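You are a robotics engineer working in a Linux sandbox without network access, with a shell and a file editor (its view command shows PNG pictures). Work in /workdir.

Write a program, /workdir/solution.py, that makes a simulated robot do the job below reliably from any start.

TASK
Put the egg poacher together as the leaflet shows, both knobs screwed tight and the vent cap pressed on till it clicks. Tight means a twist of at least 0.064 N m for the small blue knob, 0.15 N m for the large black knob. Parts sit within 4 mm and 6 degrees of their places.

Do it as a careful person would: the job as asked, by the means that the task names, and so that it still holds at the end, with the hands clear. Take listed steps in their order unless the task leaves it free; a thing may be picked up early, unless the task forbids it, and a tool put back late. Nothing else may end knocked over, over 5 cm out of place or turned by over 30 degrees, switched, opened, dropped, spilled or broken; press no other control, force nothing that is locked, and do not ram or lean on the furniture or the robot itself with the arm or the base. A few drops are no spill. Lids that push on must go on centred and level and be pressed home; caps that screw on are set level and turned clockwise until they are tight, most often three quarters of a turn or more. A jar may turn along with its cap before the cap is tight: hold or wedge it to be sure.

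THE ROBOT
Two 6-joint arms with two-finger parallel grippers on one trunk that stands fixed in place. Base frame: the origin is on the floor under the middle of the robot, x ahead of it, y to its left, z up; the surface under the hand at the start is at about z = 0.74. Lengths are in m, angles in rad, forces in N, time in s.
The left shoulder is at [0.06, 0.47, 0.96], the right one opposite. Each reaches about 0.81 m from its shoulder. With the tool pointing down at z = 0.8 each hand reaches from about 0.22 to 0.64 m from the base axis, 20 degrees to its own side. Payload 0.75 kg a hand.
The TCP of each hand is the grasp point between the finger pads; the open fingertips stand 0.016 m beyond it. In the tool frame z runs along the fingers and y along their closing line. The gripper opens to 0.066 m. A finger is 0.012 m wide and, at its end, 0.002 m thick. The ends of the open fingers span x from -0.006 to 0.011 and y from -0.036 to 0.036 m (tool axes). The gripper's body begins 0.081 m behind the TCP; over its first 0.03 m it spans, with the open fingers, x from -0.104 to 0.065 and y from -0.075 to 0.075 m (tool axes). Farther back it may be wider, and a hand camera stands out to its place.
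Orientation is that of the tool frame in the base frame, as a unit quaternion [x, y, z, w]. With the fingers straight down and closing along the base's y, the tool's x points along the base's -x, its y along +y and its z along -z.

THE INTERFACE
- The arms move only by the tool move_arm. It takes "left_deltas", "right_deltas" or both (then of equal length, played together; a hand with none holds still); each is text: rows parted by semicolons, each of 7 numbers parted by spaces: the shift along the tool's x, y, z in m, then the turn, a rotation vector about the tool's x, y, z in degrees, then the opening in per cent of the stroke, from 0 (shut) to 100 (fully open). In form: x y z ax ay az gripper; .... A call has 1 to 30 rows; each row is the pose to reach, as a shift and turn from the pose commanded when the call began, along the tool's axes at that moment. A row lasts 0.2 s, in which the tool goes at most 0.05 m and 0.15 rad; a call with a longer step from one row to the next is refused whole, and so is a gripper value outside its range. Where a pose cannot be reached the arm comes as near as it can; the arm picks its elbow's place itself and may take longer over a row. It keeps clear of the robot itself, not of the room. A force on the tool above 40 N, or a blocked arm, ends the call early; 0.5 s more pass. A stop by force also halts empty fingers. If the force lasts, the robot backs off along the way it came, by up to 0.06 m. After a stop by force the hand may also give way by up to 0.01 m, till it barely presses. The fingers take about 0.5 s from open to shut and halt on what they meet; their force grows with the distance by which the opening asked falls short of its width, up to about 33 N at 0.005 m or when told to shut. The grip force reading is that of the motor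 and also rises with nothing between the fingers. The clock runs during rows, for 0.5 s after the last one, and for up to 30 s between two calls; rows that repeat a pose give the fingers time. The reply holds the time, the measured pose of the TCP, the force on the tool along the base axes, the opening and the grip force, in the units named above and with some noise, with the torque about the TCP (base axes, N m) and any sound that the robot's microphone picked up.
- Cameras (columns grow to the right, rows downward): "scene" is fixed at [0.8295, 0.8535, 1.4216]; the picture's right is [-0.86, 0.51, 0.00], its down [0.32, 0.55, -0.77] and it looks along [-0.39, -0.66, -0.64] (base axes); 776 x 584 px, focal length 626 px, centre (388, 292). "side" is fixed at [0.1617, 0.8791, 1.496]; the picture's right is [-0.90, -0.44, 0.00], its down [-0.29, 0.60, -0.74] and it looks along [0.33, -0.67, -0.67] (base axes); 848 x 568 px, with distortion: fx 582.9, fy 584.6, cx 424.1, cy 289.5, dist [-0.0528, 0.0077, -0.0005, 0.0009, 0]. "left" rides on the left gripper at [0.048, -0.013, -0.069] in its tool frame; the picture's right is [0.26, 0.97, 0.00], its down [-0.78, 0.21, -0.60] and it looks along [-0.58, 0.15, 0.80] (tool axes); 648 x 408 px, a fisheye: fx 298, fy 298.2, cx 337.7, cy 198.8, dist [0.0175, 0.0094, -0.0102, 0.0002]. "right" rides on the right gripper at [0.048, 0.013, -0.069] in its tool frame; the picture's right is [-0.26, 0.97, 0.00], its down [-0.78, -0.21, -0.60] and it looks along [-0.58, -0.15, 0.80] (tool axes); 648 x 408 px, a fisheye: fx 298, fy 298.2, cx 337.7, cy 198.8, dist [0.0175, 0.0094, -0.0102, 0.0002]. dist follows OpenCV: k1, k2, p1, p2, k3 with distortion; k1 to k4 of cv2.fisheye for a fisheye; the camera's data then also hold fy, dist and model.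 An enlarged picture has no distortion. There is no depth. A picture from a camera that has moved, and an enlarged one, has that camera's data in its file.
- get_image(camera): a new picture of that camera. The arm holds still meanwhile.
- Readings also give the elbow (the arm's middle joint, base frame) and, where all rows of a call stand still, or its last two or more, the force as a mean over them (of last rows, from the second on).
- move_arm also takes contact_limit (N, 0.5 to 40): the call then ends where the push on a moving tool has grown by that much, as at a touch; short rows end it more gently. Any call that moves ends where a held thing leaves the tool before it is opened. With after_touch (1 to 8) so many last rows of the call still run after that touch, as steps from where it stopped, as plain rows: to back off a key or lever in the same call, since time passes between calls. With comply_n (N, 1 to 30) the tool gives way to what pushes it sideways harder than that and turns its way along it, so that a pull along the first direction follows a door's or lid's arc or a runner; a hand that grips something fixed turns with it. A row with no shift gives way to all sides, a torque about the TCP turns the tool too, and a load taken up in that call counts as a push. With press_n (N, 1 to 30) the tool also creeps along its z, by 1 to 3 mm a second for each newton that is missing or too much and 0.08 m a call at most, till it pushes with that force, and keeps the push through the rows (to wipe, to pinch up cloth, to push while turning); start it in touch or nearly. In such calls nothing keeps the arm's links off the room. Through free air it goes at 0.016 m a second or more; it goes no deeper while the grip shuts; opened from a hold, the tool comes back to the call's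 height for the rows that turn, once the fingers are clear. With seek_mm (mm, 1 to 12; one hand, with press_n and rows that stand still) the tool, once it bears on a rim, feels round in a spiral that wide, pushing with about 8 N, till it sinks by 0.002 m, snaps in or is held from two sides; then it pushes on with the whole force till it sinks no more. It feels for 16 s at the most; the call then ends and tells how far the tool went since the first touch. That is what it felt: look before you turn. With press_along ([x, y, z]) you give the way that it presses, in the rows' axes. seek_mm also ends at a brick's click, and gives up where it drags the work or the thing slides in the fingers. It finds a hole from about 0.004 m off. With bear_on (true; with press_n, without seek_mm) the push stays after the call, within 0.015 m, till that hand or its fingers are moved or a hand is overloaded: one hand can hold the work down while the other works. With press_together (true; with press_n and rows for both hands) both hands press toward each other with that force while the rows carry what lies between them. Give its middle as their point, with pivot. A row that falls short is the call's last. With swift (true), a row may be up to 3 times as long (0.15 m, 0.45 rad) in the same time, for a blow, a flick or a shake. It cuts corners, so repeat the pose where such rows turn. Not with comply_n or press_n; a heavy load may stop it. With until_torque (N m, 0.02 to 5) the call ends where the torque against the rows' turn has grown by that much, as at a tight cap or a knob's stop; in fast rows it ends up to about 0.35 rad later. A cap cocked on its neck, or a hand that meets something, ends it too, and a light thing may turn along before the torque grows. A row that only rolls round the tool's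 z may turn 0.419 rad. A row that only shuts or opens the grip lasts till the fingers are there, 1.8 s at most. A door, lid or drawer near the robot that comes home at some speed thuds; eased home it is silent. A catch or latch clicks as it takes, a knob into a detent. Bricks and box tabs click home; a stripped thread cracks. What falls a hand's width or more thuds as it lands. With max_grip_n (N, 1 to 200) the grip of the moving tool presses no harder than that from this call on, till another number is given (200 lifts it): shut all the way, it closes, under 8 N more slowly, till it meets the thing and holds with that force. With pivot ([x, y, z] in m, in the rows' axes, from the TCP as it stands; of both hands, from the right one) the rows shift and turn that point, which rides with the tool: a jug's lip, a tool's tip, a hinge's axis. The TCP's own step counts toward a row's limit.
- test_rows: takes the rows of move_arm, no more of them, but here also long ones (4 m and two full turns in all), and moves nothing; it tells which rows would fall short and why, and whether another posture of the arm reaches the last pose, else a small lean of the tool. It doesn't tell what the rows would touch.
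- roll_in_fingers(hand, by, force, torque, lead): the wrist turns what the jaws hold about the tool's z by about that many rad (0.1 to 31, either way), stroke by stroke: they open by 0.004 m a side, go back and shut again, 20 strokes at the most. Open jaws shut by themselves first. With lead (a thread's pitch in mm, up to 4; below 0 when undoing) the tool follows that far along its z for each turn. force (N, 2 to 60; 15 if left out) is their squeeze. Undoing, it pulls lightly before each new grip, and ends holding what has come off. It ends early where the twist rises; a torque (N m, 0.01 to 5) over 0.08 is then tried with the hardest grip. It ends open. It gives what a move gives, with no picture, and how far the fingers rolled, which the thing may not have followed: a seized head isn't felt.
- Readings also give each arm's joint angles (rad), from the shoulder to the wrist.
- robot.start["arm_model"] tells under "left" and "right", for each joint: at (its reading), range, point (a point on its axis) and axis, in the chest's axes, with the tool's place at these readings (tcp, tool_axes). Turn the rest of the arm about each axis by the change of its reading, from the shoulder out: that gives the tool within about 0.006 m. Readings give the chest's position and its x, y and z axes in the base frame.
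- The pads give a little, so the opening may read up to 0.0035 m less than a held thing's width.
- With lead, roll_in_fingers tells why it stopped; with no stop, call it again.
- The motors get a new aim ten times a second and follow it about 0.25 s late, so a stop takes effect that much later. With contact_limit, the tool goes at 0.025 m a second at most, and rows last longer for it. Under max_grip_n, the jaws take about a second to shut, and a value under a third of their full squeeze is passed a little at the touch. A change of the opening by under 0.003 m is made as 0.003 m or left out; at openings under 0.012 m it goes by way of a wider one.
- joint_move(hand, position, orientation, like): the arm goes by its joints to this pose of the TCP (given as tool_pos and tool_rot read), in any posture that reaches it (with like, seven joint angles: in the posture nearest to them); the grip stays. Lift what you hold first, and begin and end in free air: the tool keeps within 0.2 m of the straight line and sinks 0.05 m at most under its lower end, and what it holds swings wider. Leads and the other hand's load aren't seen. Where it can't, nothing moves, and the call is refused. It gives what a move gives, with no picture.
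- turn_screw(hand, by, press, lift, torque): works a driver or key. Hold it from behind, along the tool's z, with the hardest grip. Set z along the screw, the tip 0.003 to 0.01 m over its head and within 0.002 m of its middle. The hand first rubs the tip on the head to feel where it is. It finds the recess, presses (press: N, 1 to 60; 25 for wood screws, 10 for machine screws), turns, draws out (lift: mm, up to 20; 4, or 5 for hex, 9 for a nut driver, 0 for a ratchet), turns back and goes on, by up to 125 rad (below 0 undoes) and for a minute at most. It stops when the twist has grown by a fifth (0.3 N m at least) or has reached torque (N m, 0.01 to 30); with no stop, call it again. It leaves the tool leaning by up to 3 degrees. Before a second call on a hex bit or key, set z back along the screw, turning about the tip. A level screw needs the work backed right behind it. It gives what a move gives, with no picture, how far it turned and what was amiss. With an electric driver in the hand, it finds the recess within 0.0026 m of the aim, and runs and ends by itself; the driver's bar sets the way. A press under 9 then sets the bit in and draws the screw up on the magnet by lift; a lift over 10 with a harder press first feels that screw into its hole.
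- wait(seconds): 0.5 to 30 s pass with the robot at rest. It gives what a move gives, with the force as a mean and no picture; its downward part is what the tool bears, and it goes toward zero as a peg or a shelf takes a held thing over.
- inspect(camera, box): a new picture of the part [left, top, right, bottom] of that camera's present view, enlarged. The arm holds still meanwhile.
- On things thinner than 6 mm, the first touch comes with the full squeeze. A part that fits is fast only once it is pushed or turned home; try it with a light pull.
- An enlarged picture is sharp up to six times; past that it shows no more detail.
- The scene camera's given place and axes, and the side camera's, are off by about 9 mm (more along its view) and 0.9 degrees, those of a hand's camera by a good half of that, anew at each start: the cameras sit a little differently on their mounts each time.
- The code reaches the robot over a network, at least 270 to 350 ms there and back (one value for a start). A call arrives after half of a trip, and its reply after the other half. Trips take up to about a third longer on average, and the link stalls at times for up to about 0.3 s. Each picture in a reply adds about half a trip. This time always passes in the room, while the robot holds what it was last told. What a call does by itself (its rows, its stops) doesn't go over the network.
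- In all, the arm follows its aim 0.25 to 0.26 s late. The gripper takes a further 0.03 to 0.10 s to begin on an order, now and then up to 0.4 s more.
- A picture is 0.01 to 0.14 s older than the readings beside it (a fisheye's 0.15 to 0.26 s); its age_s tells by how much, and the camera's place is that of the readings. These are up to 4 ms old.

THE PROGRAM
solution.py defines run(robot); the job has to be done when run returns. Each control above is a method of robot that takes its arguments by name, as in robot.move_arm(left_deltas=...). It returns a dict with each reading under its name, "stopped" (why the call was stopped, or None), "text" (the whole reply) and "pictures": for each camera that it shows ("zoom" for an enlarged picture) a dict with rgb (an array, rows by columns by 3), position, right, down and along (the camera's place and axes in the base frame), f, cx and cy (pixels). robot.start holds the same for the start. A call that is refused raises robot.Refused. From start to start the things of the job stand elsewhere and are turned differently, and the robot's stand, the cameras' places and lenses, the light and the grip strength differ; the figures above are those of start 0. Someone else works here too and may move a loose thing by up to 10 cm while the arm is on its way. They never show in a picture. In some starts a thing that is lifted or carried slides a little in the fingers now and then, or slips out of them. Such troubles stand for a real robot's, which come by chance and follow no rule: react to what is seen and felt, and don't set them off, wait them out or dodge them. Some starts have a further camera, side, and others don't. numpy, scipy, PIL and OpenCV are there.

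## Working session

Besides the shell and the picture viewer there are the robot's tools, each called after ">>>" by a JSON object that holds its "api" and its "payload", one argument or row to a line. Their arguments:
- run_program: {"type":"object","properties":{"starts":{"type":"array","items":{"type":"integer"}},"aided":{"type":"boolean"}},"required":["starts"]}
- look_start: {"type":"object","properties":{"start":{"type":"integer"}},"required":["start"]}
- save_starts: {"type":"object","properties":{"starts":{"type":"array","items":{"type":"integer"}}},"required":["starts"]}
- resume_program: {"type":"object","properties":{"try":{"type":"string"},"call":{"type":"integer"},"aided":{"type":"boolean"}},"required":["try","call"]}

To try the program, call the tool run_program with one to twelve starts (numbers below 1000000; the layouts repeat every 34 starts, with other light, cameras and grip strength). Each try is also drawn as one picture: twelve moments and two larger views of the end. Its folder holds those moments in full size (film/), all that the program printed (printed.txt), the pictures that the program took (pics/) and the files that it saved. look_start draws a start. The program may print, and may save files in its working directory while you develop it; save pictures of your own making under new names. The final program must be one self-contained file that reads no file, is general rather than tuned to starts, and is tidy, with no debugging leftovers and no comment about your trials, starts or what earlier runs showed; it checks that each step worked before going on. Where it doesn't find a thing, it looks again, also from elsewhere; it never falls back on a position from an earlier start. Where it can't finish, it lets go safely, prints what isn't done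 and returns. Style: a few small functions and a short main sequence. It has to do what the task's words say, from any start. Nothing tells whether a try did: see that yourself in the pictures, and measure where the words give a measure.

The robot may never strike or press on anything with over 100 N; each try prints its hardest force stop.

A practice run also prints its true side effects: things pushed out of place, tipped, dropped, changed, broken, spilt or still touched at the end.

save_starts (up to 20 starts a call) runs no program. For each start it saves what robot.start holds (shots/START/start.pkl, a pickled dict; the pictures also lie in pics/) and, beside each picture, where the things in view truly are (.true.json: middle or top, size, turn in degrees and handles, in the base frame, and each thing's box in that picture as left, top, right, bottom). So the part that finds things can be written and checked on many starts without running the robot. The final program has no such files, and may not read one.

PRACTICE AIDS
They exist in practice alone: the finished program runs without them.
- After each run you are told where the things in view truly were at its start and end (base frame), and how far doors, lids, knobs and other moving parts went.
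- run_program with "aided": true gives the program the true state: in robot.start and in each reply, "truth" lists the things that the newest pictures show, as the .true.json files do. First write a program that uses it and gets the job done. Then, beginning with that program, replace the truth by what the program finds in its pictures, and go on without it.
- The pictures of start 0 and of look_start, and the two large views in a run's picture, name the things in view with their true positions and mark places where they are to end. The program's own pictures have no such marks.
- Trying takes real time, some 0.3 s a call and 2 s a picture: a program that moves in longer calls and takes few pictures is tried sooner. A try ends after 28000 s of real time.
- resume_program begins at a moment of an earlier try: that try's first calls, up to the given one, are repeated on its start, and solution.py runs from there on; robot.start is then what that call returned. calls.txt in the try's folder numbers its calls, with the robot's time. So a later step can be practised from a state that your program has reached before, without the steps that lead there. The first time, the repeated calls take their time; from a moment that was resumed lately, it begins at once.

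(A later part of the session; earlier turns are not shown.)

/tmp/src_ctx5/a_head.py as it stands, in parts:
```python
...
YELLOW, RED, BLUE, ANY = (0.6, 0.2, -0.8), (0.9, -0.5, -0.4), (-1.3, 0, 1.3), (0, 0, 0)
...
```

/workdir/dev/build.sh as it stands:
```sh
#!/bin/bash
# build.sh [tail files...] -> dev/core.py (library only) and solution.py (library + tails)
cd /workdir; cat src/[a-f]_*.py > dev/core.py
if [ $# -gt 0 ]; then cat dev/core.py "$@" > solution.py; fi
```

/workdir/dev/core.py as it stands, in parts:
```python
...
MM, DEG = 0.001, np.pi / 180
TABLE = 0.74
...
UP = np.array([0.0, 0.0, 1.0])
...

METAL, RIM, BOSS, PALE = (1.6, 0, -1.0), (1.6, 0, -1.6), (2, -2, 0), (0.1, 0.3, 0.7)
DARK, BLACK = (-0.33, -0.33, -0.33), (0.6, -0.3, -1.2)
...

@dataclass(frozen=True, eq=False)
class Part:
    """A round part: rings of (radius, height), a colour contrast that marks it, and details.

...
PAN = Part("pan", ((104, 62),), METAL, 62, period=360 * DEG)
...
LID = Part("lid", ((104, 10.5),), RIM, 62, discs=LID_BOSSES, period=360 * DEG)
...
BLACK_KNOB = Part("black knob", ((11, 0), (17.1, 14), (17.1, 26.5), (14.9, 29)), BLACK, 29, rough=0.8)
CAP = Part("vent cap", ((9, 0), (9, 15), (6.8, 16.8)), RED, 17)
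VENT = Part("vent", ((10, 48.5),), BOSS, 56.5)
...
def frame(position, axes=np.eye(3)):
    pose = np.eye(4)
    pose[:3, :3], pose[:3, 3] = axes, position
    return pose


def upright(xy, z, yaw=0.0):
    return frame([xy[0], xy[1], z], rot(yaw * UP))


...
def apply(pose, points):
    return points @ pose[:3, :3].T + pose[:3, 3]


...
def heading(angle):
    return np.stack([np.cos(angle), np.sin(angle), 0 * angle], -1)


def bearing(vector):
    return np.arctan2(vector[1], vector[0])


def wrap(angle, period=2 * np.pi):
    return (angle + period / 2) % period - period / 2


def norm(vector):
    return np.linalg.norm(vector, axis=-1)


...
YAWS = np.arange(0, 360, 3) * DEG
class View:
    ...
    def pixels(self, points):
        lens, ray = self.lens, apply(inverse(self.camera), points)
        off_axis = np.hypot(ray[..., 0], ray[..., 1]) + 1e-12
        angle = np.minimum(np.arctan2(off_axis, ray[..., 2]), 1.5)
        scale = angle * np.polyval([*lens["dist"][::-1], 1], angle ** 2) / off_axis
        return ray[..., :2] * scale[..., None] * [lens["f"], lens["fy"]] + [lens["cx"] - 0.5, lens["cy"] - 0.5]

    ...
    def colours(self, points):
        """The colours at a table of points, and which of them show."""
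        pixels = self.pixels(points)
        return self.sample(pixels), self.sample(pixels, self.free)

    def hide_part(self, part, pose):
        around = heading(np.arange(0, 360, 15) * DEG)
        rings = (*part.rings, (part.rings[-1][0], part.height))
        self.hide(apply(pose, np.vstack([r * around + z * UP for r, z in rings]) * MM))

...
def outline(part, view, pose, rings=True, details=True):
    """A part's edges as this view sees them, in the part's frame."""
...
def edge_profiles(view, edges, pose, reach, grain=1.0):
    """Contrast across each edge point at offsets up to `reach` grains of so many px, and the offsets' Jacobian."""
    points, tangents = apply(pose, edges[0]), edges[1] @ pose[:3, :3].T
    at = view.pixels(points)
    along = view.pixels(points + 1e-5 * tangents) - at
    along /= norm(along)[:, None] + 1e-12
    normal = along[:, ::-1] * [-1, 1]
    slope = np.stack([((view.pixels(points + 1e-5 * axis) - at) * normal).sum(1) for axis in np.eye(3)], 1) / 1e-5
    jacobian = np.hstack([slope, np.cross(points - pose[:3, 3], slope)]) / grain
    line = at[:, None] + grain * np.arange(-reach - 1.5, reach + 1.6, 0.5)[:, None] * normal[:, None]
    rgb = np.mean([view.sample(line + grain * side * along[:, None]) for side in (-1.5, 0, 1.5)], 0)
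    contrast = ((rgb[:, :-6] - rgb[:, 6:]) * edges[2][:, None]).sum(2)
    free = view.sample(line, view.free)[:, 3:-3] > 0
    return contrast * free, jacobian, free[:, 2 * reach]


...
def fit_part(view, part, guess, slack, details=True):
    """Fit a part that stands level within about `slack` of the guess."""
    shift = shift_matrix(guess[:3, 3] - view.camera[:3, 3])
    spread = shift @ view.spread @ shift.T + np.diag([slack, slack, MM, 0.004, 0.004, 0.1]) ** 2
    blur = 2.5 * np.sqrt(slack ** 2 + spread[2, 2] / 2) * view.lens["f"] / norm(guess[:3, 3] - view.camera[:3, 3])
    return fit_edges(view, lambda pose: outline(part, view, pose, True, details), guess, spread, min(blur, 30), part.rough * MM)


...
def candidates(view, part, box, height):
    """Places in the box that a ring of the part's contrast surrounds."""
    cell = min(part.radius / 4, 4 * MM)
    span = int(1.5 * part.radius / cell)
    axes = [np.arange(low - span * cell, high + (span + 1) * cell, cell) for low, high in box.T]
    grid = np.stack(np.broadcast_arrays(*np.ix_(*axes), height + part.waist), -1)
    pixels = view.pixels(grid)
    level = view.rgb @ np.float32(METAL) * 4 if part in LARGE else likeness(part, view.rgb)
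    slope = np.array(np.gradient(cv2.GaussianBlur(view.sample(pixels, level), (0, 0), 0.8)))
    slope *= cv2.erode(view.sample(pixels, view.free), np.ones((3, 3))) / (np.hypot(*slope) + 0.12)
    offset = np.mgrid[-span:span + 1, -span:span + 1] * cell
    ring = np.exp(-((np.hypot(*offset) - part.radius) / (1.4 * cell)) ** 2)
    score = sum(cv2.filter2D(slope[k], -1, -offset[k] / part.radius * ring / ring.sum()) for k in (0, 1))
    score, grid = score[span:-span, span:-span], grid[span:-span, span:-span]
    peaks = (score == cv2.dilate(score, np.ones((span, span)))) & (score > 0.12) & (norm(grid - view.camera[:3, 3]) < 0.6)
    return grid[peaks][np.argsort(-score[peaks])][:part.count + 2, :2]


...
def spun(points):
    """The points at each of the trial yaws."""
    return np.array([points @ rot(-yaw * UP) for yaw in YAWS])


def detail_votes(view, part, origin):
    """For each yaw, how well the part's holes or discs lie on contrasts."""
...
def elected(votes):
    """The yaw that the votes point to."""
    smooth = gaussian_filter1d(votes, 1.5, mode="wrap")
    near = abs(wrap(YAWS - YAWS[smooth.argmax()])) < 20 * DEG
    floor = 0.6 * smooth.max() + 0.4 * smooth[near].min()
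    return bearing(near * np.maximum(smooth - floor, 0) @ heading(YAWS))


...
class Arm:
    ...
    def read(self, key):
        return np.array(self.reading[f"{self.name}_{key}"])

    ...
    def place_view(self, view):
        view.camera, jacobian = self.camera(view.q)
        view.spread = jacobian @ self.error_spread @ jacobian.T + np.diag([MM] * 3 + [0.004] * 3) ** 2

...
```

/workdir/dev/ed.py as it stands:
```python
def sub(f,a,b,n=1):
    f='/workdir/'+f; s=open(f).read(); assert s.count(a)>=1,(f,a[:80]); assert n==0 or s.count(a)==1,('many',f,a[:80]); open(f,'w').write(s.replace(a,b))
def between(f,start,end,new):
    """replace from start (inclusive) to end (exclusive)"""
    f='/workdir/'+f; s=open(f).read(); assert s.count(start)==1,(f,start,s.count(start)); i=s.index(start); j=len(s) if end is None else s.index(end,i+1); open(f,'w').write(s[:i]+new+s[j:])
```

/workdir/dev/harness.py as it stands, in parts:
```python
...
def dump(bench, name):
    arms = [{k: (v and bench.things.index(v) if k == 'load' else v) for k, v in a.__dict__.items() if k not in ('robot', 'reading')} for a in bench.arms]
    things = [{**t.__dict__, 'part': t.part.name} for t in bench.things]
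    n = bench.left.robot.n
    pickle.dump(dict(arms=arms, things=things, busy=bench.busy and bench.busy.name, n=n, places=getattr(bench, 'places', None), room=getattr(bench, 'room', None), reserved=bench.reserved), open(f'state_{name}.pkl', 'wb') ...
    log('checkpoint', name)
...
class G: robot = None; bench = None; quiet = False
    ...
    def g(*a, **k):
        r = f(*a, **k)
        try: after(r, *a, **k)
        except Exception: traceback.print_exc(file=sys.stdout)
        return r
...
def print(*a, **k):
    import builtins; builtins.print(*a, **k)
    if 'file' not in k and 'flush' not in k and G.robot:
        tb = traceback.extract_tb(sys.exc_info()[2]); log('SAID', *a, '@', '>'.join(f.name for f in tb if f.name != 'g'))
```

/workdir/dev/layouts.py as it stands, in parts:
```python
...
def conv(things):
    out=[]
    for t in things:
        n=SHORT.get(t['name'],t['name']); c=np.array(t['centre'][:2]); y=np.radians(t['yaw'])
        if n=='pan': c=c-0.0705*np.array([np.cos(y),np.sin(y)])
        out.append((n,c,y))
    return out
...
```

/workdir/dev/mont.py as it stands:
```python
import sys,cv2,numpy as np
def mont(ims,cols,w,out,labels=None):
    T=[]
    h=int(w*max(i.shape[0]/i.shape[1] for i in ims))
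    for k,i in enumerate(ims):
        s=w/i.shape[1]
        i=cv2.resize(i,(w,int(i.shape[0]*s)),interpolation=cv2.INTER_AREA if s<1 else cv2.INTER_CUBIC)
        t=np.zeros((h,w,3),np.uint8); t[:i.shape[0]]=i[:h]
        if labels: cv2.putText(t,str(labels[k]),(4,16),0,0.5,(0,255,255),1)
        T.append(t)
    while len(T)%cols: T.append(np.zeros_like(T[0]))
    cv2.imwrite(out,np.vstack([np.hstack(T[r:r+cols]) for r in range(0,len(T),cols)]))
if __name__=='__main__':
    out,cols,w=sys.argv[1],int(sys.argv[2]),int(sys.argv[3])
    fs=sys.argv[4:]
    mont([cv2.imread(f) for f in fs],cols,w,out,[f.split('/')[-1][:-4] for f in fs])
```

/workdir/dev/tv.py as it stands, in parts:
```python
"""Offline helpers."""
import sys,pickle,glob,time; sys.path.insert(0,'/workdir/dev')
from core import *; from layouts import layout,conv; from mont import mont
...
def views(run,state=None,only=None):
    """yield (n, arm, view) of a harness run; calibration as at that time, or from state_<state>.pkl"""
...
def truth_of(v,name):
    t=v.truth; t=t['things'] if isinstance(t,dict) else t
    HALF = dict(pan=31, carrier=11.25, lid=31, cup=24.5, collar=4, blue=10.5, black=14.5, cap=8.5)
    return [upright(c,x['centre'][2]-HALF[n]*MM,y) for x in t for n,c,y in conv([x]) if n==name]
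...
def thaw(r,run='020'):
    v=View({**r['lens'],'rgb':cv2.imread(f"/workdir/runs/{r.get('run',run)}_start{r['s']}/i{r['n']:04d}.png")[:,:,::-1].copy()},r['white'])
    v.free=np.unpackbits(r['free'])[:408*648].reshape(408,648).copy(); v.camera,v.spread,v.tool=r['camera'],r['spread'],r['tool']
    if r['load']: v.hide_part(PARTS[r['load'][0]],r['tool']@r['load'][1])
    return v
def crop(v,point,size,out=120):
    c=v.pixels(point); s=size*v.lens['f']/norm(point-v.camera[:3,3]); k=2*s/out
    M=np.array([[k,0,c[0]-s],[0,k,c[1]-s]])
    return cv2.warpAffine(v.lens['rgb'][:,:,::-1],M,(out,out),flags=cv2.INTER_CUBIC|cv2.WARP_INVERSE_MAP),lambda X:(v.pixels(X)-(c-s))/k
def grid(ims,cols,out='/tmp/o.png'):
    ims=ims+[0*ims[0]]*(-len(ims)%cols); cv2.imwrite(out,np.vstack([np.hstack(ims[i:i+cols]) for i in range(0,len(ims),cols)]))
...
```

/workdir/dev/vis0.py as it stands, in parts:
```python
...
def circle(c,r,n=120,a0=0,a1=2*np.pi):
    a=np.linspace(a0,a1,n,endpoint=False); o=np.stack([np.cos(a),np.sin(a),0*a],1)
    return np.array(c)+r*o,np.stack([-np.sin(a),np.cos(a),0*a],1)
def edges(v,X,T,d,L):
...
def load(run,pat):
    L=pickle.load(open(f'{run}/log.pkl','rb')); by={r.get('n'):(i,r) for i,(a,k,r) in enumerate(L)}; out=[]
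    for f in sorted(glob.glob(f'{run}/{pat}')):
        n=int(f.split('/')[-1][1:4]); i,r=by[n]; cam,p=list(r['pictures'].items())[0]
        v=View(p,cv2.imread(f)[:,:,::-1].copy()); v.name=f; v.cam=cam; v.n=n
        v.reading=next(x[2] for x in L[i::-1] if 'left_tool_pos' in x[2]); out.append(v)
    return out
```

```bash
cd /workdir; export OMP_NUM_THREADS=1; cat > /tmp/pc.py <<'E'
# cache of views of the pan at the work place, lid not on
import sys; sys.path.insert(0,'/workdir/dev')
from tv import *
out=[]
for s in (105,109,111,114,117,119,122,124,128,129,132,133):
    run=f'/workdir/runs/020_start{s}'
    L=pickle.load(open(run+'/log.pkl','rb'))
    loads={}; last=None
    for name,k,r in L:
        if name=='note' and 'view' in k: last=k['view']
        if name=='note' and 'load' in k: loads[last]=(k['load'],k['held'])
    log=open(run+'/log.txt').read().split('\n')
    ns={int(l.split(']')[0][1:]) for l in log if 'sight' in l and ' pan ' in l}
    for n,a,v in views(run,only=ns):
        t=truth_of(v,'pan'); lid=truth_of(v,'lid')
        if not t or (lid and lid[0][2,3]>TABLE+.04): continue
        things={k:truth_of(v,k) for k in P}
        out.append(dict(s=s,n=n,arm=a.name,things=things,load=loads.get(n),tool=v.tool,camera=v.camera,spread=v.spread,white=a.white,lens={k:x for k,x in v.lens.items() if k!='rgb'},free=np.packbits(v.free)))
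pickle.dump(out,open('/tmp/panviews.pkl','wb')); print(len(out))
E
python3 /tmp/pc.py; python3 - <<'E'
import sys; sys.path.insert(0,'/workdir/dev')
from tv import *
R=pickle.load(open('/tmp/panviews.pkl','rb')); res=[]
for r in R:
    v=thaw(r); t=r['things']['pan'][0]; f=fit_part(v,PAN,upright(t[:2,3],TABLE),4*MM); res.append((f.match,f.shown,r,f))
m=np.array([x[0] for x in res]); s=np.array([x[1] for x in res]); np.set_printoptions(precision=2); print(np.percentile(m[s>.3],[0,2,5,10,25,50,75]))
ims=[]
for mm,ss,r,f in sorted([x for x in res if x[1]>.4],key=lambda x:x[0])[:11]+[x for x in res if x[2]['s']==128 and x[2]['n']==144]:
    v=thaw(r); im,to=crop(v,f.pose[:3,3]+.06*UP,.14,324)
    for u in to(apply(f.pose,outline(PAN,v,f.pose)[0])).round().astype(int): cv2.circle(im,tuple(map(int,u)),0,(0,0,255),1)
    cv2.putText(im,f"{r['s']}/{r['n']} {mm:.2f}",(0,10),0,.4,(0,0,255)); ims.append(im)
grid(ims,4)
E
```

```text
316
[0.11 0.28 0.37 0.48 0.73 0.83 0.89]
```

View /tmp/o.png

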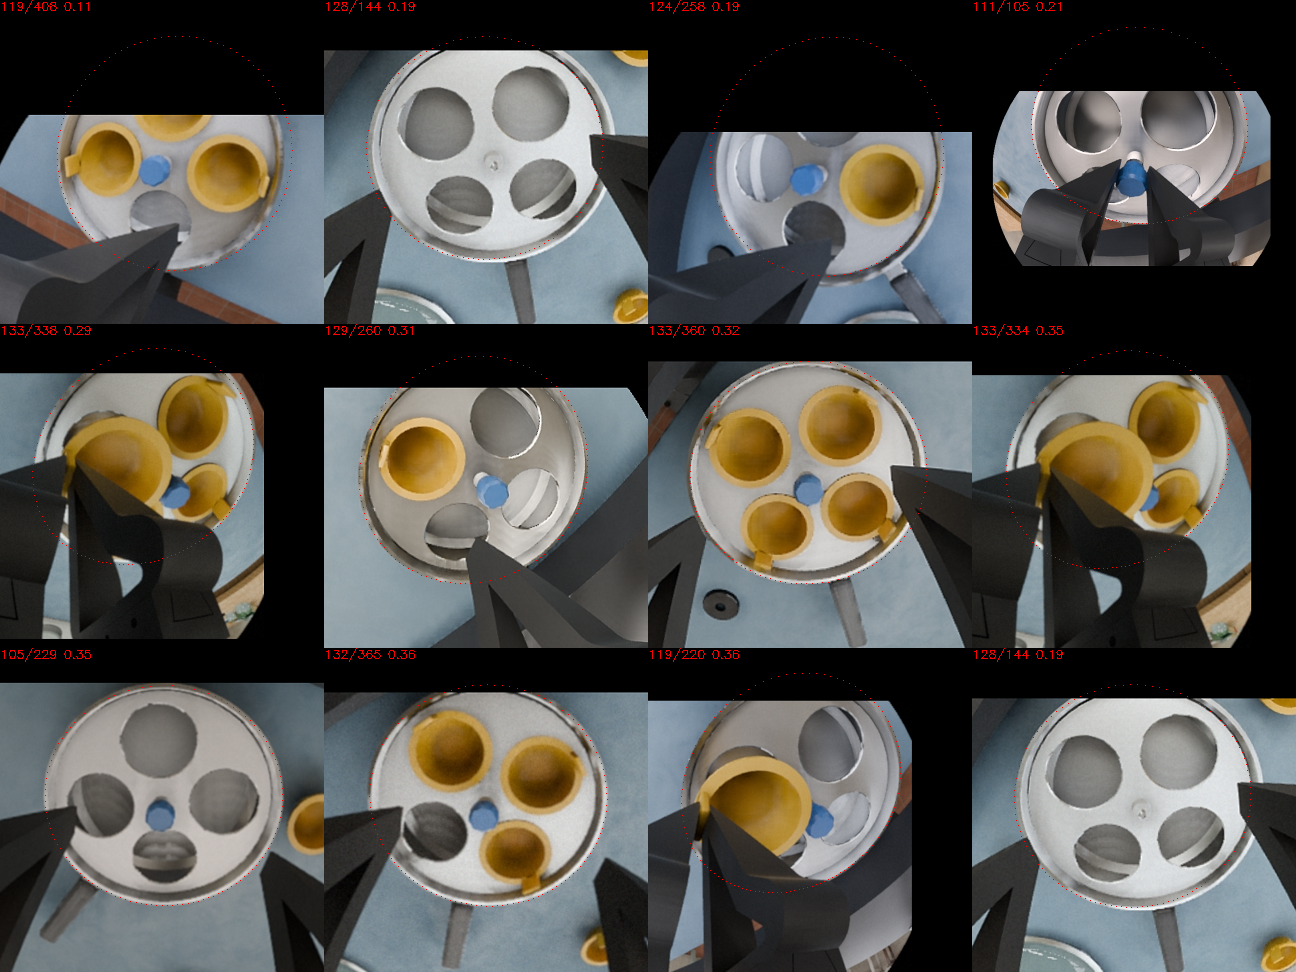

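```bash
cd /workdir; export OMP_NUM_THREADS=1; cp -r src /tmp/src_020; python3 - <<'E'
import sys; sys.path.insert(0,'/workdir/dev')
from ed import *
f='/workdir/src/a_head.py'
between(f,'METAL, RIM, BOSS, PALE =','\n\n@dataclass(frozen=True','''# Contrasts across an outline: weights of the steps in red, green and blue, and of the step's size.
METAL, RIM, BOSS, PALE = (1.6, 0, -1, 0), (1.6, 0, -1.6, 0), (2, -2, 0, 0), (0.1, 0.3, 0.7, 0)
DARK, BLACK = (-0.33, -0.33, -0.33, 0), (0.6, -0.3, -1.2, 0)
YELLOW, RED, BLUE = (0.6, 0.2, -0.8, 0), (0.9, -0.5, -0.4, 0), (-1.3, 0, 1.3, 0)
''')
f='/workdir/src/b_vision.py'
sub(f,"    contrast = ((rgb[:, :-6] - rgb[:, 6:]) * edges[2][:, None]).sum(2)\n","    step = rgb[:, :-6] - rgb[:, 6:]\n    contrast = (np.dstack([step, norm(step)]) * edges[2][:, None]).sum(2)\n")
sub(f,"np.float32(METAL) * 4","np.float32(METAL[:3]) * 4")
E
cat dev/ed.py; sed -n 18,30p src/a_head.py; bash dev/build.sh
cat > /tmp/v1.py <<'E'
import sys; sys.path.insert(0,'/workdir/dev')
from tv import *
import core
R=pickle.load(open('/tmp/lidviews.pkl','rb')); V=[]
rng=np.random.default_rng(1)
for r in R:
    v=thaw(r); lid=r['things']['lid'][0]; T=r['things']
    if T['cap'] and T['cap'][0][2,3]>TABLE+.05 and not r['load']: continue
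    if not T['collar'] or abs(T['collar'][0][2,3]-TABLE-.102)>.003 or (r['load'] and r['load'][0]=='collar'): continue
    if T['black'] and abs(T['black'][0][2,3]-TABLE-.112)<.007: v.hide_part(BLACK_KNOB,T['black'][0])
    V.append((r,v,lid))
print(len(V))
def trial(part,slack=2*MM):
    out=[]
    for r,v,lid in V:
        p=lid@frame([.056,0,0]); fs=[fit_part(v,part,upright(p[:2,3]+d,p[2,3]),slack*2) for d in np.array([[0,0],[4,3],[-3,-4]])*MM]
        if fs[0].shown<.4: continue
        out.append([fs[0].match,max(norm(f.xy-fs[0].xy) for f in fs)*1000,*(fs[0].xy-p[:2,3])*1000,r['s']+.5*(r['arm']=='left')])
    out=np.array(out); 
    res=np.concatenate([norm(out[out[:,4]==s,2:4]-np.median(out[out[:,4]==s,2:4],0)) for s in set(out[:,4])])
    return 'n %d match pct %s  unstable %d  resid pct %s'%(len(out),np.percentile(out[:,0],[2,10,50]).round(2),(out[:,1]>1.5).sum(),np.percentile(res,[50,90,98]).round(1))
if __name__=='__main__':
  np.set_printoptions(precision=2)
  for col in [(2,-2,0,0),(1.5,-3,1.5,0),(3,-6,3,0),(0,0,0,.6),(0,0,0,1.2),(1.5,-3,1.5,.4),(2,-4,2,.6),(1,-4,3,.6),(2,-3,1,.6),(3,-6,3,.4)]:
    print(col,trial(Part('vent',((10,48.5),),col,56.5)),flush=True)
E
time python3 /tmp/v1.py
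```

```text
def sub(f,a,b,n=1):
    f='/workdir/'+f; s=open(f).read(); assert s.count(a)>=1,(f,a[:80]); assert n==0 or s.count(a)==1,('many',f,a[:80]); open(f,'w').write(s.replace(a,b))
def between(f,start,end,new):
    """replace from start (inclusive) to end (exclusive)"""
    f='/workdir/'+f; s=open(f).read(); assert s.count(start)==1,(f,start,s.count(start)); i=s.index(start); j=len(s) if end is None else s.index(end,i+1); open(f,'w').write(s[:i]+new+s[j:])
DOWN = np.diag([-1.0, 1.0, -1.0])
STROKE = 0.066

METAL, RIM, BOSS, PALE = (1.6, 0, -1.0), (1.6, 0, -1.6), (2, -2, 0), (0.1, 0.3, 0.7)
DARK, BLACK = (-0.33, -0.33, -0.33), (0.6, -0.3, -1.2)
YELLOW, RED, BLUE = (0.6, 0.2, -0.8), (0.9, -0.5, -0.4), (-1.3, 0, 1.3)


@dataclass(frozen=True, eq=False)
class Part:
    """A round part: rings of (radius, height), a colour contrast that marks it, and details.

    Holes and discs are (x, y, radius, low, high, colour); lobes make an outline rough.
179Traceback (most recent call last):
  File "<stdin>", line 4, in <module>
  File "/workdir/dev/ed.py", line 5, in between
    f='/workdir/'+f; s=open(f).read(); assert s.count(start)==1,(f,start,s.count(start)); i=s.index(start); j=len(s) if end is None else s.index(end,i+1); open(f,'w').write(s[:i]+new+s[j:])
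                       ~~~~^^^
FileNotFoundError: [Errno 2] No such file or directory: '/workdir//workdir/src/a_head.py'
Traceback (most recent call last):
  File "/tmp/v1.py", line 25, in <module>
    print(col,trial(Part('vent',((10,48.5),),col,56.5)),flush=True)
              ~~~~~^^^^^^^^^^^^^^^^^^^^^^^^^^^^^^^^^^^^
  File "/tmp/v1.py", line 16, in trial
    p=lid@frame([.056,0,0]); fs=[fit_part(v,part,upright(p[:2,3]+d,p[2,3]),slack*2) for d in np.array([[0,0],[4,3],[-3,-4]])*MM]
                                 ~~~~~~~~^^^^^^^^^^^^^^^^^^^^^^^^^^^^^^^^^^^^^^^^^^
  File "/workdir/dev/core.py", line 289, in fit_part
    return fit_edges(view, lambda pose: outline(part, view, pose, True, details), guess, spread, min(blur, 30), part.rough * MM)
  File "/workdir/dev/core.py", line 265, in fit_edges
    contrast, jacobian, _ = edge_profiles(view, model(pose), pose, reach, grain)
                            ~~~~~~~~~~~~~^^^^^^^^^^^^^^^^^^^^^^^^^^^^^^^^^^^^^^^
  File "/workdir/dev/core.py", line 214, in edge_profiles
    contrast = ((rgb[:, :-6] - rgb[:, 6:]) * edges[2][:, None]).sum(2)
                ~~~~~~~~~~~~~~~~~~~~~~~~~~~^~~~~~~~~~~~~~~~~~~
ValueError: operands could not be broadcast together with shapes (48,49,3) (48,1,4) 

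real	0m5.433s
user	0m4.386s
sys	0m0.931s
```

```bash
cd /workdir; export OMP_NUM_THREADS=1; python3 - <<'E'
import sys; sys.path.insert(0,'/workdir/dev')
from ed import *
f='src/a_head.py'
between(f,'METAL, RIM, BOSS, PALE =','\n\n@dataclass(frozen=True','''# Contrasts across an outline: weights of the steps in red, green and blue, and of the step's size.
METAL, RIM, BOSS, PALE = (1.6, 0, -1, 0), (1.6, 0, -1.6, 0), (2, -2, 0, 0), (0.1, 0.3, 0.7, 0)
DARK, BLACK = (-0.33, -0.33, -0.33, 0), (0.6, -0.3, -1.2, 0)
YELLOW, RED, BLUE = (0.6, 0.2, -0.8, 0), (0.9, -0.5, -0.4, 0), (-1.3, 0, 1.3, 0)
''')
f='src/b_vision.py'
sub(f,"    contrast = ((rgb[:, :-6] - rgb[:, 6:]) * edges[2][:, None]).sum(2)\n","    step = rgb[:, :-6] - rgb[:, 6:]\n    contrast = (np.dstack([step, norm(step)]) * edges[2][:, None]).sum(2)\n")
sub(f,"np.float32(METAL) * 4","np.float32(METAL[:3]) * 4")
E
bash dev/build.sh; time python3 /tmp/v1.py
```

```text
179
(2, -2, 0, 0) n 158 match pct [0.04 0.07 0.2 ]  unstable 101  resid pct [2.4 7.9 9.5]
(1.5, -3, 1.5, 0) n 156 match pct [0.02 0.09 0.3 ]  unstable 45  resid pct [0.8 2.4 5.9]
(3, -6, 3, 0) n 156 match pct [0.06 0.17 0.5 ]  unstable 45  resid pct [0.8 2.5 8.6]
(0, 0, 0, 0.6) n 154 match pct [0.06 0.18 0.5 ]  unstable 85  resid pct [0.7 4.9 8.6]
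(0, 0, 0, 1.2) n 153 match pct [0.08 0.19 0.51]  unstable 82  resid pct [ 0.9  4.8 11.1]
(1.5, -3, 1.5, 0.4) n 154 match pct [0.06 0.2  0.55]  unstable 70  resid pct [0.7 2.8 6.4]
(2, -4, 2, 0.6) n 152 match pct [0.07 0.21 0.56]  unstable 67  resid pct [0.7 3.  6.3]
(1, -4, 3, 0.6) n 152 match pct [0.07 0.23 0.54]  unstable 70  resid pct [0.7 3.2 6.2]
(2, -3, 1, 0.6) n 154 match pct [0.07 0.21 0.53]  unstable 77  resid pct [0.8 3.  8.4]
(3, -6, 3, 0.4) n 154 match pct [0.06 0.23 0.58]  unstable 61  resid pct [0.7 2.9 7.2]
real	0m49.224s
user	0m48.690s
sys	0m0.516s
```

```bash
cd /workdir; export OMP_NUM_THREADS=1; cat > /tmp/v2.py <<'E'
from v1 import *
ref=Part('vent',((10,48.5),),(3,-6,3,.4),56.5)
key=lambda r:(r['s'],r['arm']); D={}
for r,v,lid in V:
    p=lid@frame([.056,0,0]); f=fit_part(v,ref,upright(p[:2,3],p[2,3]),4*MM)
    if f.match>.4: D.setdefault(key(r),[]).append(f.pose[:3,3]-p[:3,3])
D={k:np.median(x,0) for k,x in D.items()}
W=[(r,v,frame(lid[:3,3]+D[key(r)],lid[:3,:3])) for r,v,lid in V if key(r) in D]
def trial(part,show_bad=False,slack=2.5*MM):
    out=[]; ims=[]
    for r,v,lid in W:
        p=lid@frame([.056,0,0]); fs=[fit_part(v,part,upright(p[:2,3]+d,p[2,3]),slack) for d in np.array([[0,0],[3,2],[-2,-3]])*MM]
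        if fs[0].shown<.4: continue
        at=lambda f: v.pixels(apply(f.pose,.0485*UP))*f.distance/298*1000
        u=max(norm(at(f)-at(fs[0])) for f in fs); e=max(norm(f.xy-p[:2,3]) for f in fs)*1000
        out.append([fs[0].match,u,e,fs[0].distance])
        if show_bad and (u>1.5 or fs[0].match<.25):
            im,to=crop(v,apply(p,.0485*UP),.022,144)
            for f,c in zip(fs,((0,0,255),(0,255,0),(255,0,0))):
                for x in to(apply(f.pose,outline(part,v,f.pose)[0])).round().astype(int): cv2.circle(im,tuple(map(int,x)),0,c,1)
            cv2.putText(im,f"{r['s']}/{r['n']} "+' '.join('%.0f'%(100*f.match) for f in fs),(0,10),0,.35,(0,0,255)); ims.append(im)
    out=np.array(out)
    if ims: grid(ims[:45],9)
    return 'n %d match pct %s  unstable %d  err pct %s'%(len(out),np.percentile(out[:,0],[2,10,50]).round(2),(out[:,1]>1.5).sum(),np.percentile(out[:,2],[50,90,98]).round(1))
if __name__=='__main__':
    np.set_printoptions(precision=2); print(trial(ref,True))
E
cd /tmp; python3 v2.py
```

```text
179
n 149 match pct [0.28 0.39 0.6 ]  unstable 13  err pct [0.7 2.  3.4]
```

View /tmp/o.png

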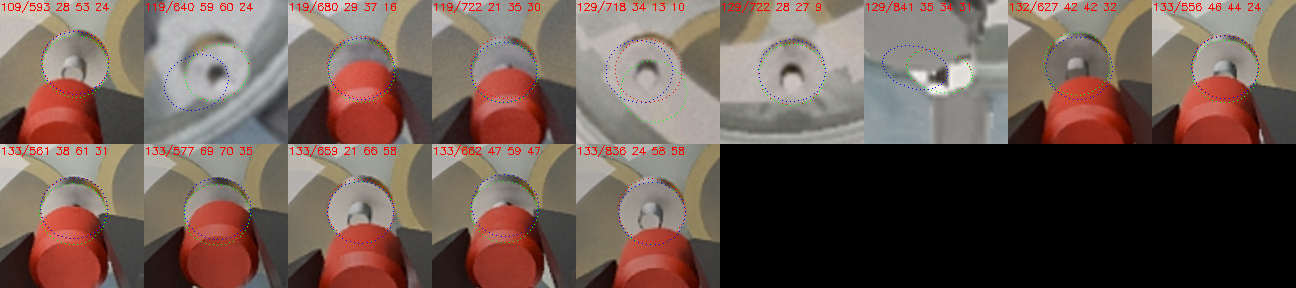

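```bash
cd /tmp; export OMP_NUM_THREADS=1; cat > v3.py <<'E'
from v2 import *
np.set_printoptions(precision=2)
A=(3,-6,3,.4); ANY=(0,0,0,.6)
for low in (43,44.5,45.5):
    print(low,'sil',trial(Part('vent',((10,low),(10,48.5)),A,56.5)))
    print(low,'sil+top',trial(Part('vent',((10,low),(10,48.5)),A,56.5,discs=((0,0,10,48.5,48.5,A),))))
    print(low,'sil+top+stub',trial(Part('vent',((10,low),(10,48.5)),A,56.5,discs=((0,0,10,48.5,48.5,A),(0,0,2.8,48.5,56.5,ANY)))),flush=True)
print('top rough',trial(Part('vent',((10,48.5),),A,56.5,rough=.5)))
print('top+stub',trial(Part('vent',((10,48.5),),A,56.5,discs=((0,0,2.8,48.5,56.5,ANY),))))
print('top+stub rough',trial(Part('vent',((10,48.5),),A,56.5,rough=.5,discs=((0,0,2.8,48.5,56.5,ANY),))))
E
python3 v3.py
```

```text
179
43 sil n 148 match pct [0.18 0.29 0.46]  unstable 28  err pct [1.3 3.4 4.2]
43 sil+top n 151 match pct [0.22 0.34 0.51]  unstable 15  err pct [0.8 1.8 3.1]
43 sil+top+stub n 135 match pct [0.2  0.31 0.41]  unstable 13  err pct [0.8 1.8 3. ]
44.5 sil n 148 match pct [0.23 0.29 0.42]  unstable 33  err pct [1.3 2.8 3.4]
44.5 sil+top n 151 match pct [0.19 0.26 0.48]  unstable 17  err pct [0.9 2.  2.9]
44.5 sil+top+stub n 135 match pct [0.23 0.27 0.37]  unstable 13  err pct [0.9 1.8 2.8]
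45.5 sil n 148 match pct [0.25 0.3  0.43]  unstable 29  err pct [1.3 2.4 3.1]
45.5 sil+top n 150 match pct [0.23 0.32 0.49]  unstable 17  err pct [0.8 1.9 2.9]
45.5 sil+top+stub n 136 match pct [0.21 0.26 0.37]  unstable 17  err pct [0.9 1.9 2.6]
top rough n 149 match pct [0.28 0.39 0.6 ]  unstable 13  err pct [0.7 2.  3.4]
top+stub n 137 match pct [0.23 0.27 0.42]  unstable 11  err pct [0.8 1.7 3. ]
top+stub rough n 137 match pct [0.23 0.27 0.42]  unstable 11  err pct [0.8 1.7 3. ]
```

```bash
cd /tmp; export OMP_NUM_THREADS=1; cat > v4.py <<'E'
from v2 import *
import dataclasses
np.set_printoptions(precision=1)
A=(3,-6,3,.4); ANY=(0,0,0,.6)
parts={'top':Part('vent',((10,48.5),),A,56.5),'top r1':Part('vent',((10,48.5),),A,56.5,rough=1),'both':Part('vent',((10,42.5),(10,48.5)),A,56.5,discs=((0,0,10,48.5,48.5,A),)),'both r.7':Part('vent',((10,42.5),(10,48.5)),A,56.5,rough=.7,discs=((0,0,10,48.5,48.5,A),))}
for name,part in parts.items():
  out=[]
  for r,v,lid in W:
    if not(r['load'] and r['load'][0]=='vent cap'): continue
    cap=r['things']['cap'][0]; bel=r['tool']@r['load'][1]; p=lid@frame([.056,0,0]); t=r['things']['lid'][0]@frame([.056,0,0])
    if norm(cap[:2,3]-t[:2,3])>.03: continue
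    for d in np.array([[0,0],[4,2],[-2,-4],[3,-3],[-3,3]])*MM:
        f=fit_part(v,part,upright(p[:2,3]+d,p[2,3]),3*MM)
        out.append([f.match,f.shown,norm((f.xy-bel[:2,3])-(t[:2,3]-cap[:2,3]))*1000,norm(f.xy-p[:2,3])*1000])
  out=np.array(out); ok=(out[:,0]>.2)&(out[:,1]>.35); print(name,len(out),ok.sum(),'m',np.percentile(out[ok,0],[5,50])*100,'rel',np.percentile(out[ok,2],[50,90,98,100]),'abs',np.percentile(out[ok,3],[50,90,98,100]))
# yaw votes on the pan
for col in [(2,-2,0,0),(3,-6,3,0),(3,-6,3,.4),(3,-6,3,.2),(2,-4,2,.3),(2,-4,2,.15),(1.5,-3,1.5,0)]:
    part=dataclasses.replace(LID,discs=((0,0,7,54,54,col),(56,0,10,48.5,48.5,col))); out=[]
    for r,v,lid in W:
        p=apply(lid,np.array([56,0,48.5])*MM); o=lid[:3,3]+np.r_[rng.normal(0,.001,2),0]
        vis=v.colours(p+.01*heading(YAWS[::10])[None])[1].mean()
        vt=detail_votes(v,part,o); e=np.degrees(wrap(elected(vt)-bearing(lid[:,0]))); far=abs(wrap(YAWS-bearing(lid[:,0])))>.25
        out.append([vis,abs(e),vt[~far].max(),vt[far].max()])
    out=np.array(out); g=out[:,0]>.7
    print(col,'n',g.sum(),'wrong',(out[g,1]>6).sum(),'err',np.percentile(out[g,1],[50,90]),'true',np.percentile(out[g,2],[2,10,50])*100,'false',np.percentile(out[:,3],[50,90,98])*100)
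E
python3 v4.py
```

```text
179
top 180 176 m [25.8 59.5] rel [1.1 2.5 3.1 3.2] abs [0.9 2.7 3.3 4.4]
top r1 180 179 m [26.8 53.6] rel [1.  1.8 2.5 3.2] abs [0.8 1.8 2.9 4.5]
both 180 180 m [38.1 52. ] rel [0.8 1.3 1.7 1.8] abs [0.7 1.2 1.6 1.6]
both r.7 180 178 m [32.4 51.8] rel [0.8 1.2 1.3 1.6] abs [0.7 1.3 1.7 1.7]
(2, -2, 0, 0) n 110 wrong 74 err [ 85.8 148.3] true [-5.5 -0.  23.2] false [21.8 44.1 51.5]
(3, -6, 3, 0) n 110 wrong 25 err [  1.2 154.7] true [ 5.4 18.9 50.5] false [20.  34.2 42. ]
(3, -6, 3, 0.4) n 110 wrong 15 err [ 1.5 88.3] true [27.5 38.9 65.3] false [36.7 50.6 62.6]
(3, -6, 3, 0.2) n 110 wrong 15 err [ 1.2 86.1] true [14.2 36.4 63.7] false [28.7 44.3 52.6]
(2, -4, 2, 0.3) n 110 wrong 14 err [ 1.2 65.7] true [ 5.3 33.1 64.5] false [30.2 45.7 53.9]
(2, -4, 2, 0.15) n 110 wrong 19 err [  1.1 128.2] true [ 7.9 25.8 56.7] false [20.4 34.8 44.1]
(1.5, -3, 1.5, 0) n 110 wrong 46 err [  1.9 138.3] true [-9.2 -0.6 26.6] false [13.9 19.9 23.7]
```

```bash
cd /tmp; export OMP_NUM_THREADS=1; cat > /workdir/dev/allviews.py <<'E'
# allviews.py run -> /tmp/views_<run>.pkl : every hand view with truth and load
import sys; sys.path.insert(0,'/workdir/dev')
from tv import *
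out=[]; R=sys.argv[1]
for run in sorted(glob.glob(f'/workdir/runs/{R}_start*')):
    s=int(run.split('start')[-1]); L=pickle.load(open(run+'/log.pkl','rb')); loads={}; last=None
    for name,k,r in L:
        if name=='note' and 'view' in k: last=k['view']
        if name=='note' and 'load' in k: loads[last]=(k['load'],k['held'])
    for n,a,v in views(run):
        if not v.truth or (R=='020' and s==114 and n>760): continue
        if n<30:
            S=pickle.load(open(run+'/state_survey.pkl','rb')); d=[x for x in S['arms'] if x['name']==a.name][0]; a.error,a.error_spread=d['error'],d['error_spread']; a.place_view(v)
        out.append(dict(run=R,s=s,n=n,arm=a.name,things={k:truth_of(v,k) for k in P},tilt={k:[x['tilt'] for x in v.truth for m,c,y in conv([x]) if m==k] for k in P},load=loads.get(n),tool=v.tool,camera=v.camera,spread=v.spread,white=a.white,opening=v.opening,lens={k:x for k,x in v.lens.items() if k!='rgb'},free=np.packbits(v.free)))
pickle.dump(out,open(f'/tmp/views_{R}.pkl','wb')); print(len(out))
E
python3 /workdir/dev/allviews.py 020
cat > v5.py <<'E'
from v2 import *
import dataclasses
T=[]
for r in pickle.load(open('/tmp/views_020.pkl','rb')):
    lid=r['things']['lid']
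    if lid and abs(lid[0][2,3]-TABLE)<.002 and not r['load'] and norm(lid[0][:3,3]-r['camera'][:3,3])<.45:
        v=thaw(r); f=fit_part(v,LID,lid[0],4*MM,False)
        if f.match>.3 and f.shown>.45: T.append((r,v,upright(f.xy,f.pose[2,3],bearing(lid[0][:,0]))))
def test(name,fun):
  s=name
  for D in (W,T):
    out=[]; rng=np.random.default_rng(0)
    for r,v,lid in D:
        p=apply(lid,np.array([56,0,48.5])*MM); o=lid[:3,3]+np.r_[rng.normal(0,.0008,2),0]
        vis=v.colours(p+.01*heading(YAWS[::10])[None])[1].mean()
        vt=fun(v,o); e=np.degrees(wrap(elected(vt)-bearing(lid[:,0]))); far=abs(wrap(YAWS-bearing(lid[:,0])))>.25
        out.append([vis,abs(e),vt[~far].max(),vt[far].max()])
    out=np.array(out); g=out[:,0]>.7
    s+=' | n %d wrong %d err %s true %s false %s'%(g.sum(),(out[g,1]>6).sum(),np.percentile(out[g,1],[50,90]),(np.percentile(out[g,2],[2,10,50])*100).round().astype(int),(np.percentile(out[:,3],[50,90,98])*100).round().astype(int))
  print(s,flush=True)
def region(view,origin,ri=7.5,ro=12.5,ws=.3,wn=.5,sc=.1,wl=.6):
    around=heading(np.arange(0,360,22.5)*DEG); c=origin+spun(np.array([[56,0,48.5]])*MM)
    stub=np.array([[x,y,z] for x,y in ((1.5,0),(-1.5,0),(0,1.5),(0,-1.5)) for z in (1,4,7)])
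    (a,fa),(b,fb),(s,fs)=(view.colours(c+x*MM) for x in (ri*around,ro*around,stub))
    M=np.array([[wl/3]*3,[-1.5,3,-1.5],[1.2,0,-1.2]]).T
    disc=np.median(a,1,keepdims=True); d=lambda x:np.clip(norm((x-disc)@M)/sc,0,1)
    lg=np.log(disc[:,0]+.03); tint=lg[:,1]-(lg[:,0]+lg[:,2])/2
    return ((d(b)-.5)*fb-(d(a)-.2)*fa).mean(1)+ws*((d(s)-.5)*fs).mean(1)-wn*np.clip(tint/.03,-.3,1)*fa.mean(1)
if __name__=='__main__':
  old=lambda v,o:detail_votes(v,LID,o); test('old',old)
  part=dataclasses.replace(LID,discs=((56,0,10,48.5,48.5,(3,-6,3,.3)),)); new=lambda v,o:detail_votes(v,part,o)/2; test('new',new)
  test('region',region)
  for k in (dict(ws=0),dict(ws=.6),dict(wn=0),dict(wn=1),dict(sc=.15),dict(sc=.2),dict(wl=.3),dict(wl=1),dict(ri=6.5),dict(ro=13.5)): test(str(k),lambda v,o:region(v,o,**k))
  test('sum',lambda v,o:region(v,o)+new(v,o))
E
python3 v5.py
```

```text
1691
179
old | n 110 wrong 71 err [ 81.2 151.2] true [-5  1 23] false [22 44 55] | n 123 wrong 1 err [0.7 1.8] true [43 58 81] false [28 50 64]
new | n 110 wrong 12 err [1.1 7.6] true [36 44 64] false [31 51 60] | n 123 wrong 1 err [0.7 1.9] true [55 68 78] false [40 60 68]
region | n 110 wrong 23 err [ 1.6 91.8] true [ 9 32 49] false [16 27 34] | n 123 wrong 34 err [  1.3 154.6] true [20 36 50] false [16 30 36]
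{'ws': 0} | n 110 wrong 53 err [  4.9 110.6] true [-1 25 42] false [16 35 45] | n 123 wrong 86 err [ 86.8 162.5] true [13 25 42] false [20 41 49]
{'ws': 0.6} | n 110 wrong 13 err [ 1.6 10.1] true [21 37 58] false [20 32 39] | n 123 wrong 10 err [1.2 4.8] true [27 40 58] false [20 32 36]
{'wn': 0} | n 110 wrong 40 err [  1.8 112.4] true [ 0 19 36] false [15 20 25] | n 123 wrong 46 err [  1.7 138.8] true [ 6 22 35] false [12 21 25]
{'wn': 1} | n 110 wrong 21 err [ 2.5 91.1] true [23 43 64] false [23 41 49] | n 123 wrong 45 err [  1.7 166.6] true [32 51 65] false [29 44 51]
{'sc': 0.15} | n 110 wrong 21 err [ 1.5 76.1] true [ 9 32 52] false [16 27 34] | n 123 wrong 24 err [  1.2 121.6] true [30 42 59] false [16 29 36]
{'sc': 0.2} | n 110 wrong 24 err [ 1.5 93.7] true [11 30 48] false [16 26 31] | n 123 wrong 23 err [  1.2 106. ] true [28 42 61] false [16 28 34]
{'wl': 0.3} | n 110 wrong 21 err [ 1.5 63.4] true [14 35 51] false [16 27 36] | n 123 wrong 29 err [  1.3 142.6] true [29 40 55] false [16 29 36]
{'wl': 1} | n 110 wrong 31 err [ 2.3 99.8] true [ 9 23 44] false [16 27 35] | n 123 wrong 47 err [  1.8 162.5] true [13 25 42] false [16 31 36]
{'ri': 6.5} | n 110 wrong 23 err [ 1.5 95.6] true [ 9 31 54] false [19 32 42] | n 123 wrong 23 err [  1.2 124.5] true [23 36 55] false [19 34 42]
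{'ro': 13.5} | n 110 wrong 30 err [ 2.  93.3] true [ 8 32 49] false [17 32 37] | n 123 wrong 41 err [  1.5 160. ] true [20 34 50] false [17 34 40]
sum | n 110 wrong 7 err [1.2 3.7] true [ 53  79 112] false [36 65 89] | n 123 wrong 5 err [0.8 2.2] true [ 88 101 127] false [48 82 96]
```

```bash
cd /tmp; export OMP_NUM_THREADS=1; cat > v6.py <<'E'
from v5 import *
dil=lambda f:(lambda v,o:maximum_filter1d(f(v,o),3,mode='wrap'))
part=dataclasses.replace(LID,discs=((56,0,10,48.5,48.5,(3,-6,3,.3)),)); new=lambda v,o:detail_votes(v,part,o)/2
test('new',dil(new))
for k in (dict(),dict(ws=.6),dict(ws=.6,sc=.15),dict(ws=.6,sc=.15,wn=.3),dict(ws=1,sc=.15),dict(ws=.6,sc=.2,wl=.4)): test(str(k),dil(lambda v,o:region(v,o,**k)))
best=dil(lambda v,o:region(v,o,ws=.6,sc=.15)+new(v,o)); test('sum',best)
ims=[]
for r,v,lid in W:
    p=apply(lid,np.array([56,0,48.5])*MM); vt=best(v,lid[:3,3]); y=elected(vt)
    if v.colours(p+.01*heading(YAWS[::10])[None])[1].mean()>.7 and abs(wrap(y-bearing(lid[:,0])))>.08:
        im,to=crop(v,apply(lid,.05*UP),.09,260)
        for X,c in ((p,(0,255,0)),(lid[:3,3]+.056*heading(y)+.0485*UP,(0,0,255))):
            for x in to(X+.01*heading(YAWS[::5])).round().astype(int): cv2.circle(im,tuple(map(int,x)),0,c,1)
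        cv2.putText(im,f"{r['s']}/{r['n']}",(0,10),0,.35,(0,0,255)); ims.append(im)
grid(ims[:10],5)
E
python3 v6.py
```

```text
179
new | n 110 wrong 6 err [1.1 2.3] true [36 44 64] false [32 51 60] | n 123 wrong 1 err [0.7 1.9] true [55 68 78] false [41 60 68]
{} | n 110 wrong 7 err [1.1 2.6] true [ 9 32 49] false [16 27 34] | n 123 wrong 4 err [0.9 2.6] true [20 36 50] false [16 30 36]
{'ws': 0.6} | n 110 wrong 2 err [1.1 3.4] true [21 37 58] false [21 32 39] | n 123 wrong 1 err [0.8 2.6] true [27 40 58] false [20 32 36]
{'ws': 0.6, 'sc': 0.15} | n 110 wrong 3 err [1.3 3.8] true [21 34 56] false [19 29 38] | n 123 wrong 1 err [0.9 2.6] true [34 44 63] false [16 32 38]
{'ws': 0.6, 'sc': 0.15, 'wn': 0.3} | n 110 wrong 3 err [1.2 3.4] true [17 29 50] false [16 25 34] | n 123 wrong 1 err [0.8 2.5] true [28 39 57] false [16 27 33]
{'ws': 1, 'sc': 0.15} | n 110 wrong 15 err [1.7 7.6] true [30 40 61] false [35 46 53] | n 123 wrong 8 err [1.  3.5] true [30 46 69] false [25 51 58]
{'ws': 0.6, 'sc': 0.2, 'wl': 0.4} | n 110 wrong 7 err [1.4 5.2] true [15 22 43] false [16 25 30] | n 123 wrong 5 err [0.8 2.6] true [21 38 61] false [13 25 36]
sum | n 110 wrong 1 err [1.1 2.4] true [ 61  78 118] false [41 62 78] | n 123 wrong 0 err [0.7 1.7] true [ 93 113 140] false [47 77 90]
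```

View /tmp/o.png

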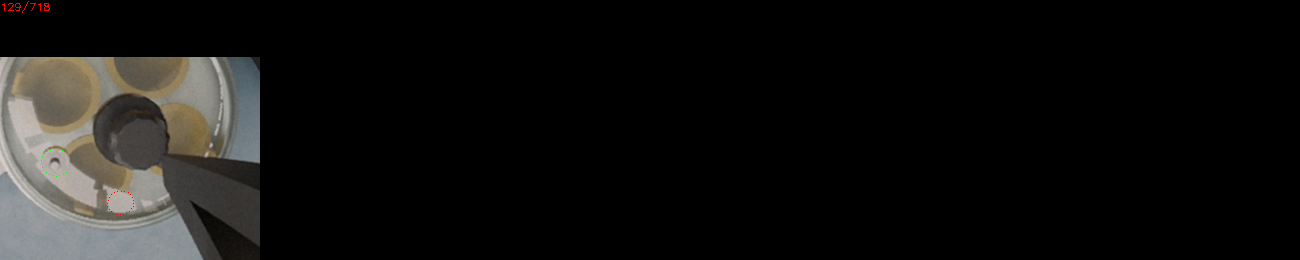

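```bash
cd /tmp; export OMP_NUM_THREADS=1; cat > v7.py <<'E'
from v5 import *
A=(3,-6,3,.4); ANY=(0,0,0,.6)
U=[]
for r in R:
    T_=r['things']
    if key(r) not in D or (T_['collar'] and T_['collar'][0][2,3]>TABLE+.05 and not (r['load'] and r['load'][0]=='collar')): continue
    if r['load'] and r['load'][0]=='lid': continue
    lid=T_['lid'][0]; U.append((r,thaw(r),frame(lid[:3,3]+D[key(r)],lid[:3,:3])))
def test(name,part):
    s=name
    for S in (U,W[::3],T[::3]):
        out=[]
        for r,v,lid in S:
            for d in np.array([[3,2],[-2,-3]])*MM:
                f=fit_part(v,part,upright(lid[:2,3]+d,lid[2,3],bearing(lid[:,0])),3*MM)
                out.append([f.match,f.shown,norm(f.xy-lid[:2,3])*1000,abs(f.pose[2,3]-lid[2,3])*1000])
        out=np.array(out); g=out[:,1]>.25
        s+=' | n %d m %s e %s'%(g.sum(),(np.percentile(out[g,0],[3,50])*100).round().astype(int),np.percentile(out[g,2],[50,90,98]))
    print(s,flush=True)
rp=dataclasses.replace
discs=((0,0,7,54,54,A),(56,0,10,48.5,48.5,A))
test('old',LID); test('discs',rp(LID,discs=discs))
for col in ((-2,4,-2,0),(1.6,0,-1.6,.3),(0,2,-2,0),(-1,4,-3,0),(0,2,-2,.3),(0,0,0,.6)): test(str(col),rp(LID,colour=col,discs=discs))
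test('discs2',rp(LID,discs=discs+discs))
E
python3 v7.py
```

```text
179
old | n 56 m [29 44] e [1.1 1.5 1.7] | n 114 m [24 48] e [1.  2.  3.8] | n 122 m [48 65] e [0.1 0.6 1.1]
discs | n 56 m [35 57] e [0.9 1.4 1.7] | n 104 m [32 54] e [0.8 1.6 2.1] | n 112 m [41 59] e [0.2 0.6 1.2]
(-2, 4, -2, 0) | n 56 m [20 41] e [2.2 5.1 5.6] | n 105 m [13 30] e [2.9 4.6 7.8] | n 112 m [12 34] e [0.9 2.8 8.9]
(1.6, 0, -1.6, 0.3) | n 56 m [30 55] e [0.9 1.6 1.9] | n 104 m [32 52] e [0.9 1.7 3.1] | n 112 m [37 57] e [0.2 0.6 1.1]
(0, 2, -2, 0) | n 56 m [34 56] e [0.9 1.4 1.7] | n 104 m [29 50] e [0.7 1.6 2.1] | n 112 m [38 57] e [0.3 0.6 1.2]
(-1, 4, -3, 0) | n 56 m [31 54] e [0.9 1.4 1.9] | n 104 m [24 48] e [0.7 1.8 2.2] | n 112 m [31 50] e [0.4 0.8 1.4]
(0, 2, -2, 0.3) | n 56 m [31 56] e [1.  1.8 2. ] | n 104 m [31 52] e [0.9 2.  2.8] | n 112 m [37 56] e [0.3 0.7 1.1]
(0, 0, 0, 0.6) | n 56 m [32 52] e [1.2 4.  4.7] | n 106 m [24 50] e [1.  2.9 6.1] | n 112 m [28 51] e [0.4 0.7 1.1]
discs2 | n 56 m [35 63] e [0.9 1.3 1.7] | n 105 m [28 54] e [0.8 1.6 2.3] | n 112 m [40 57] e [0.3 0.8 1.4]
```

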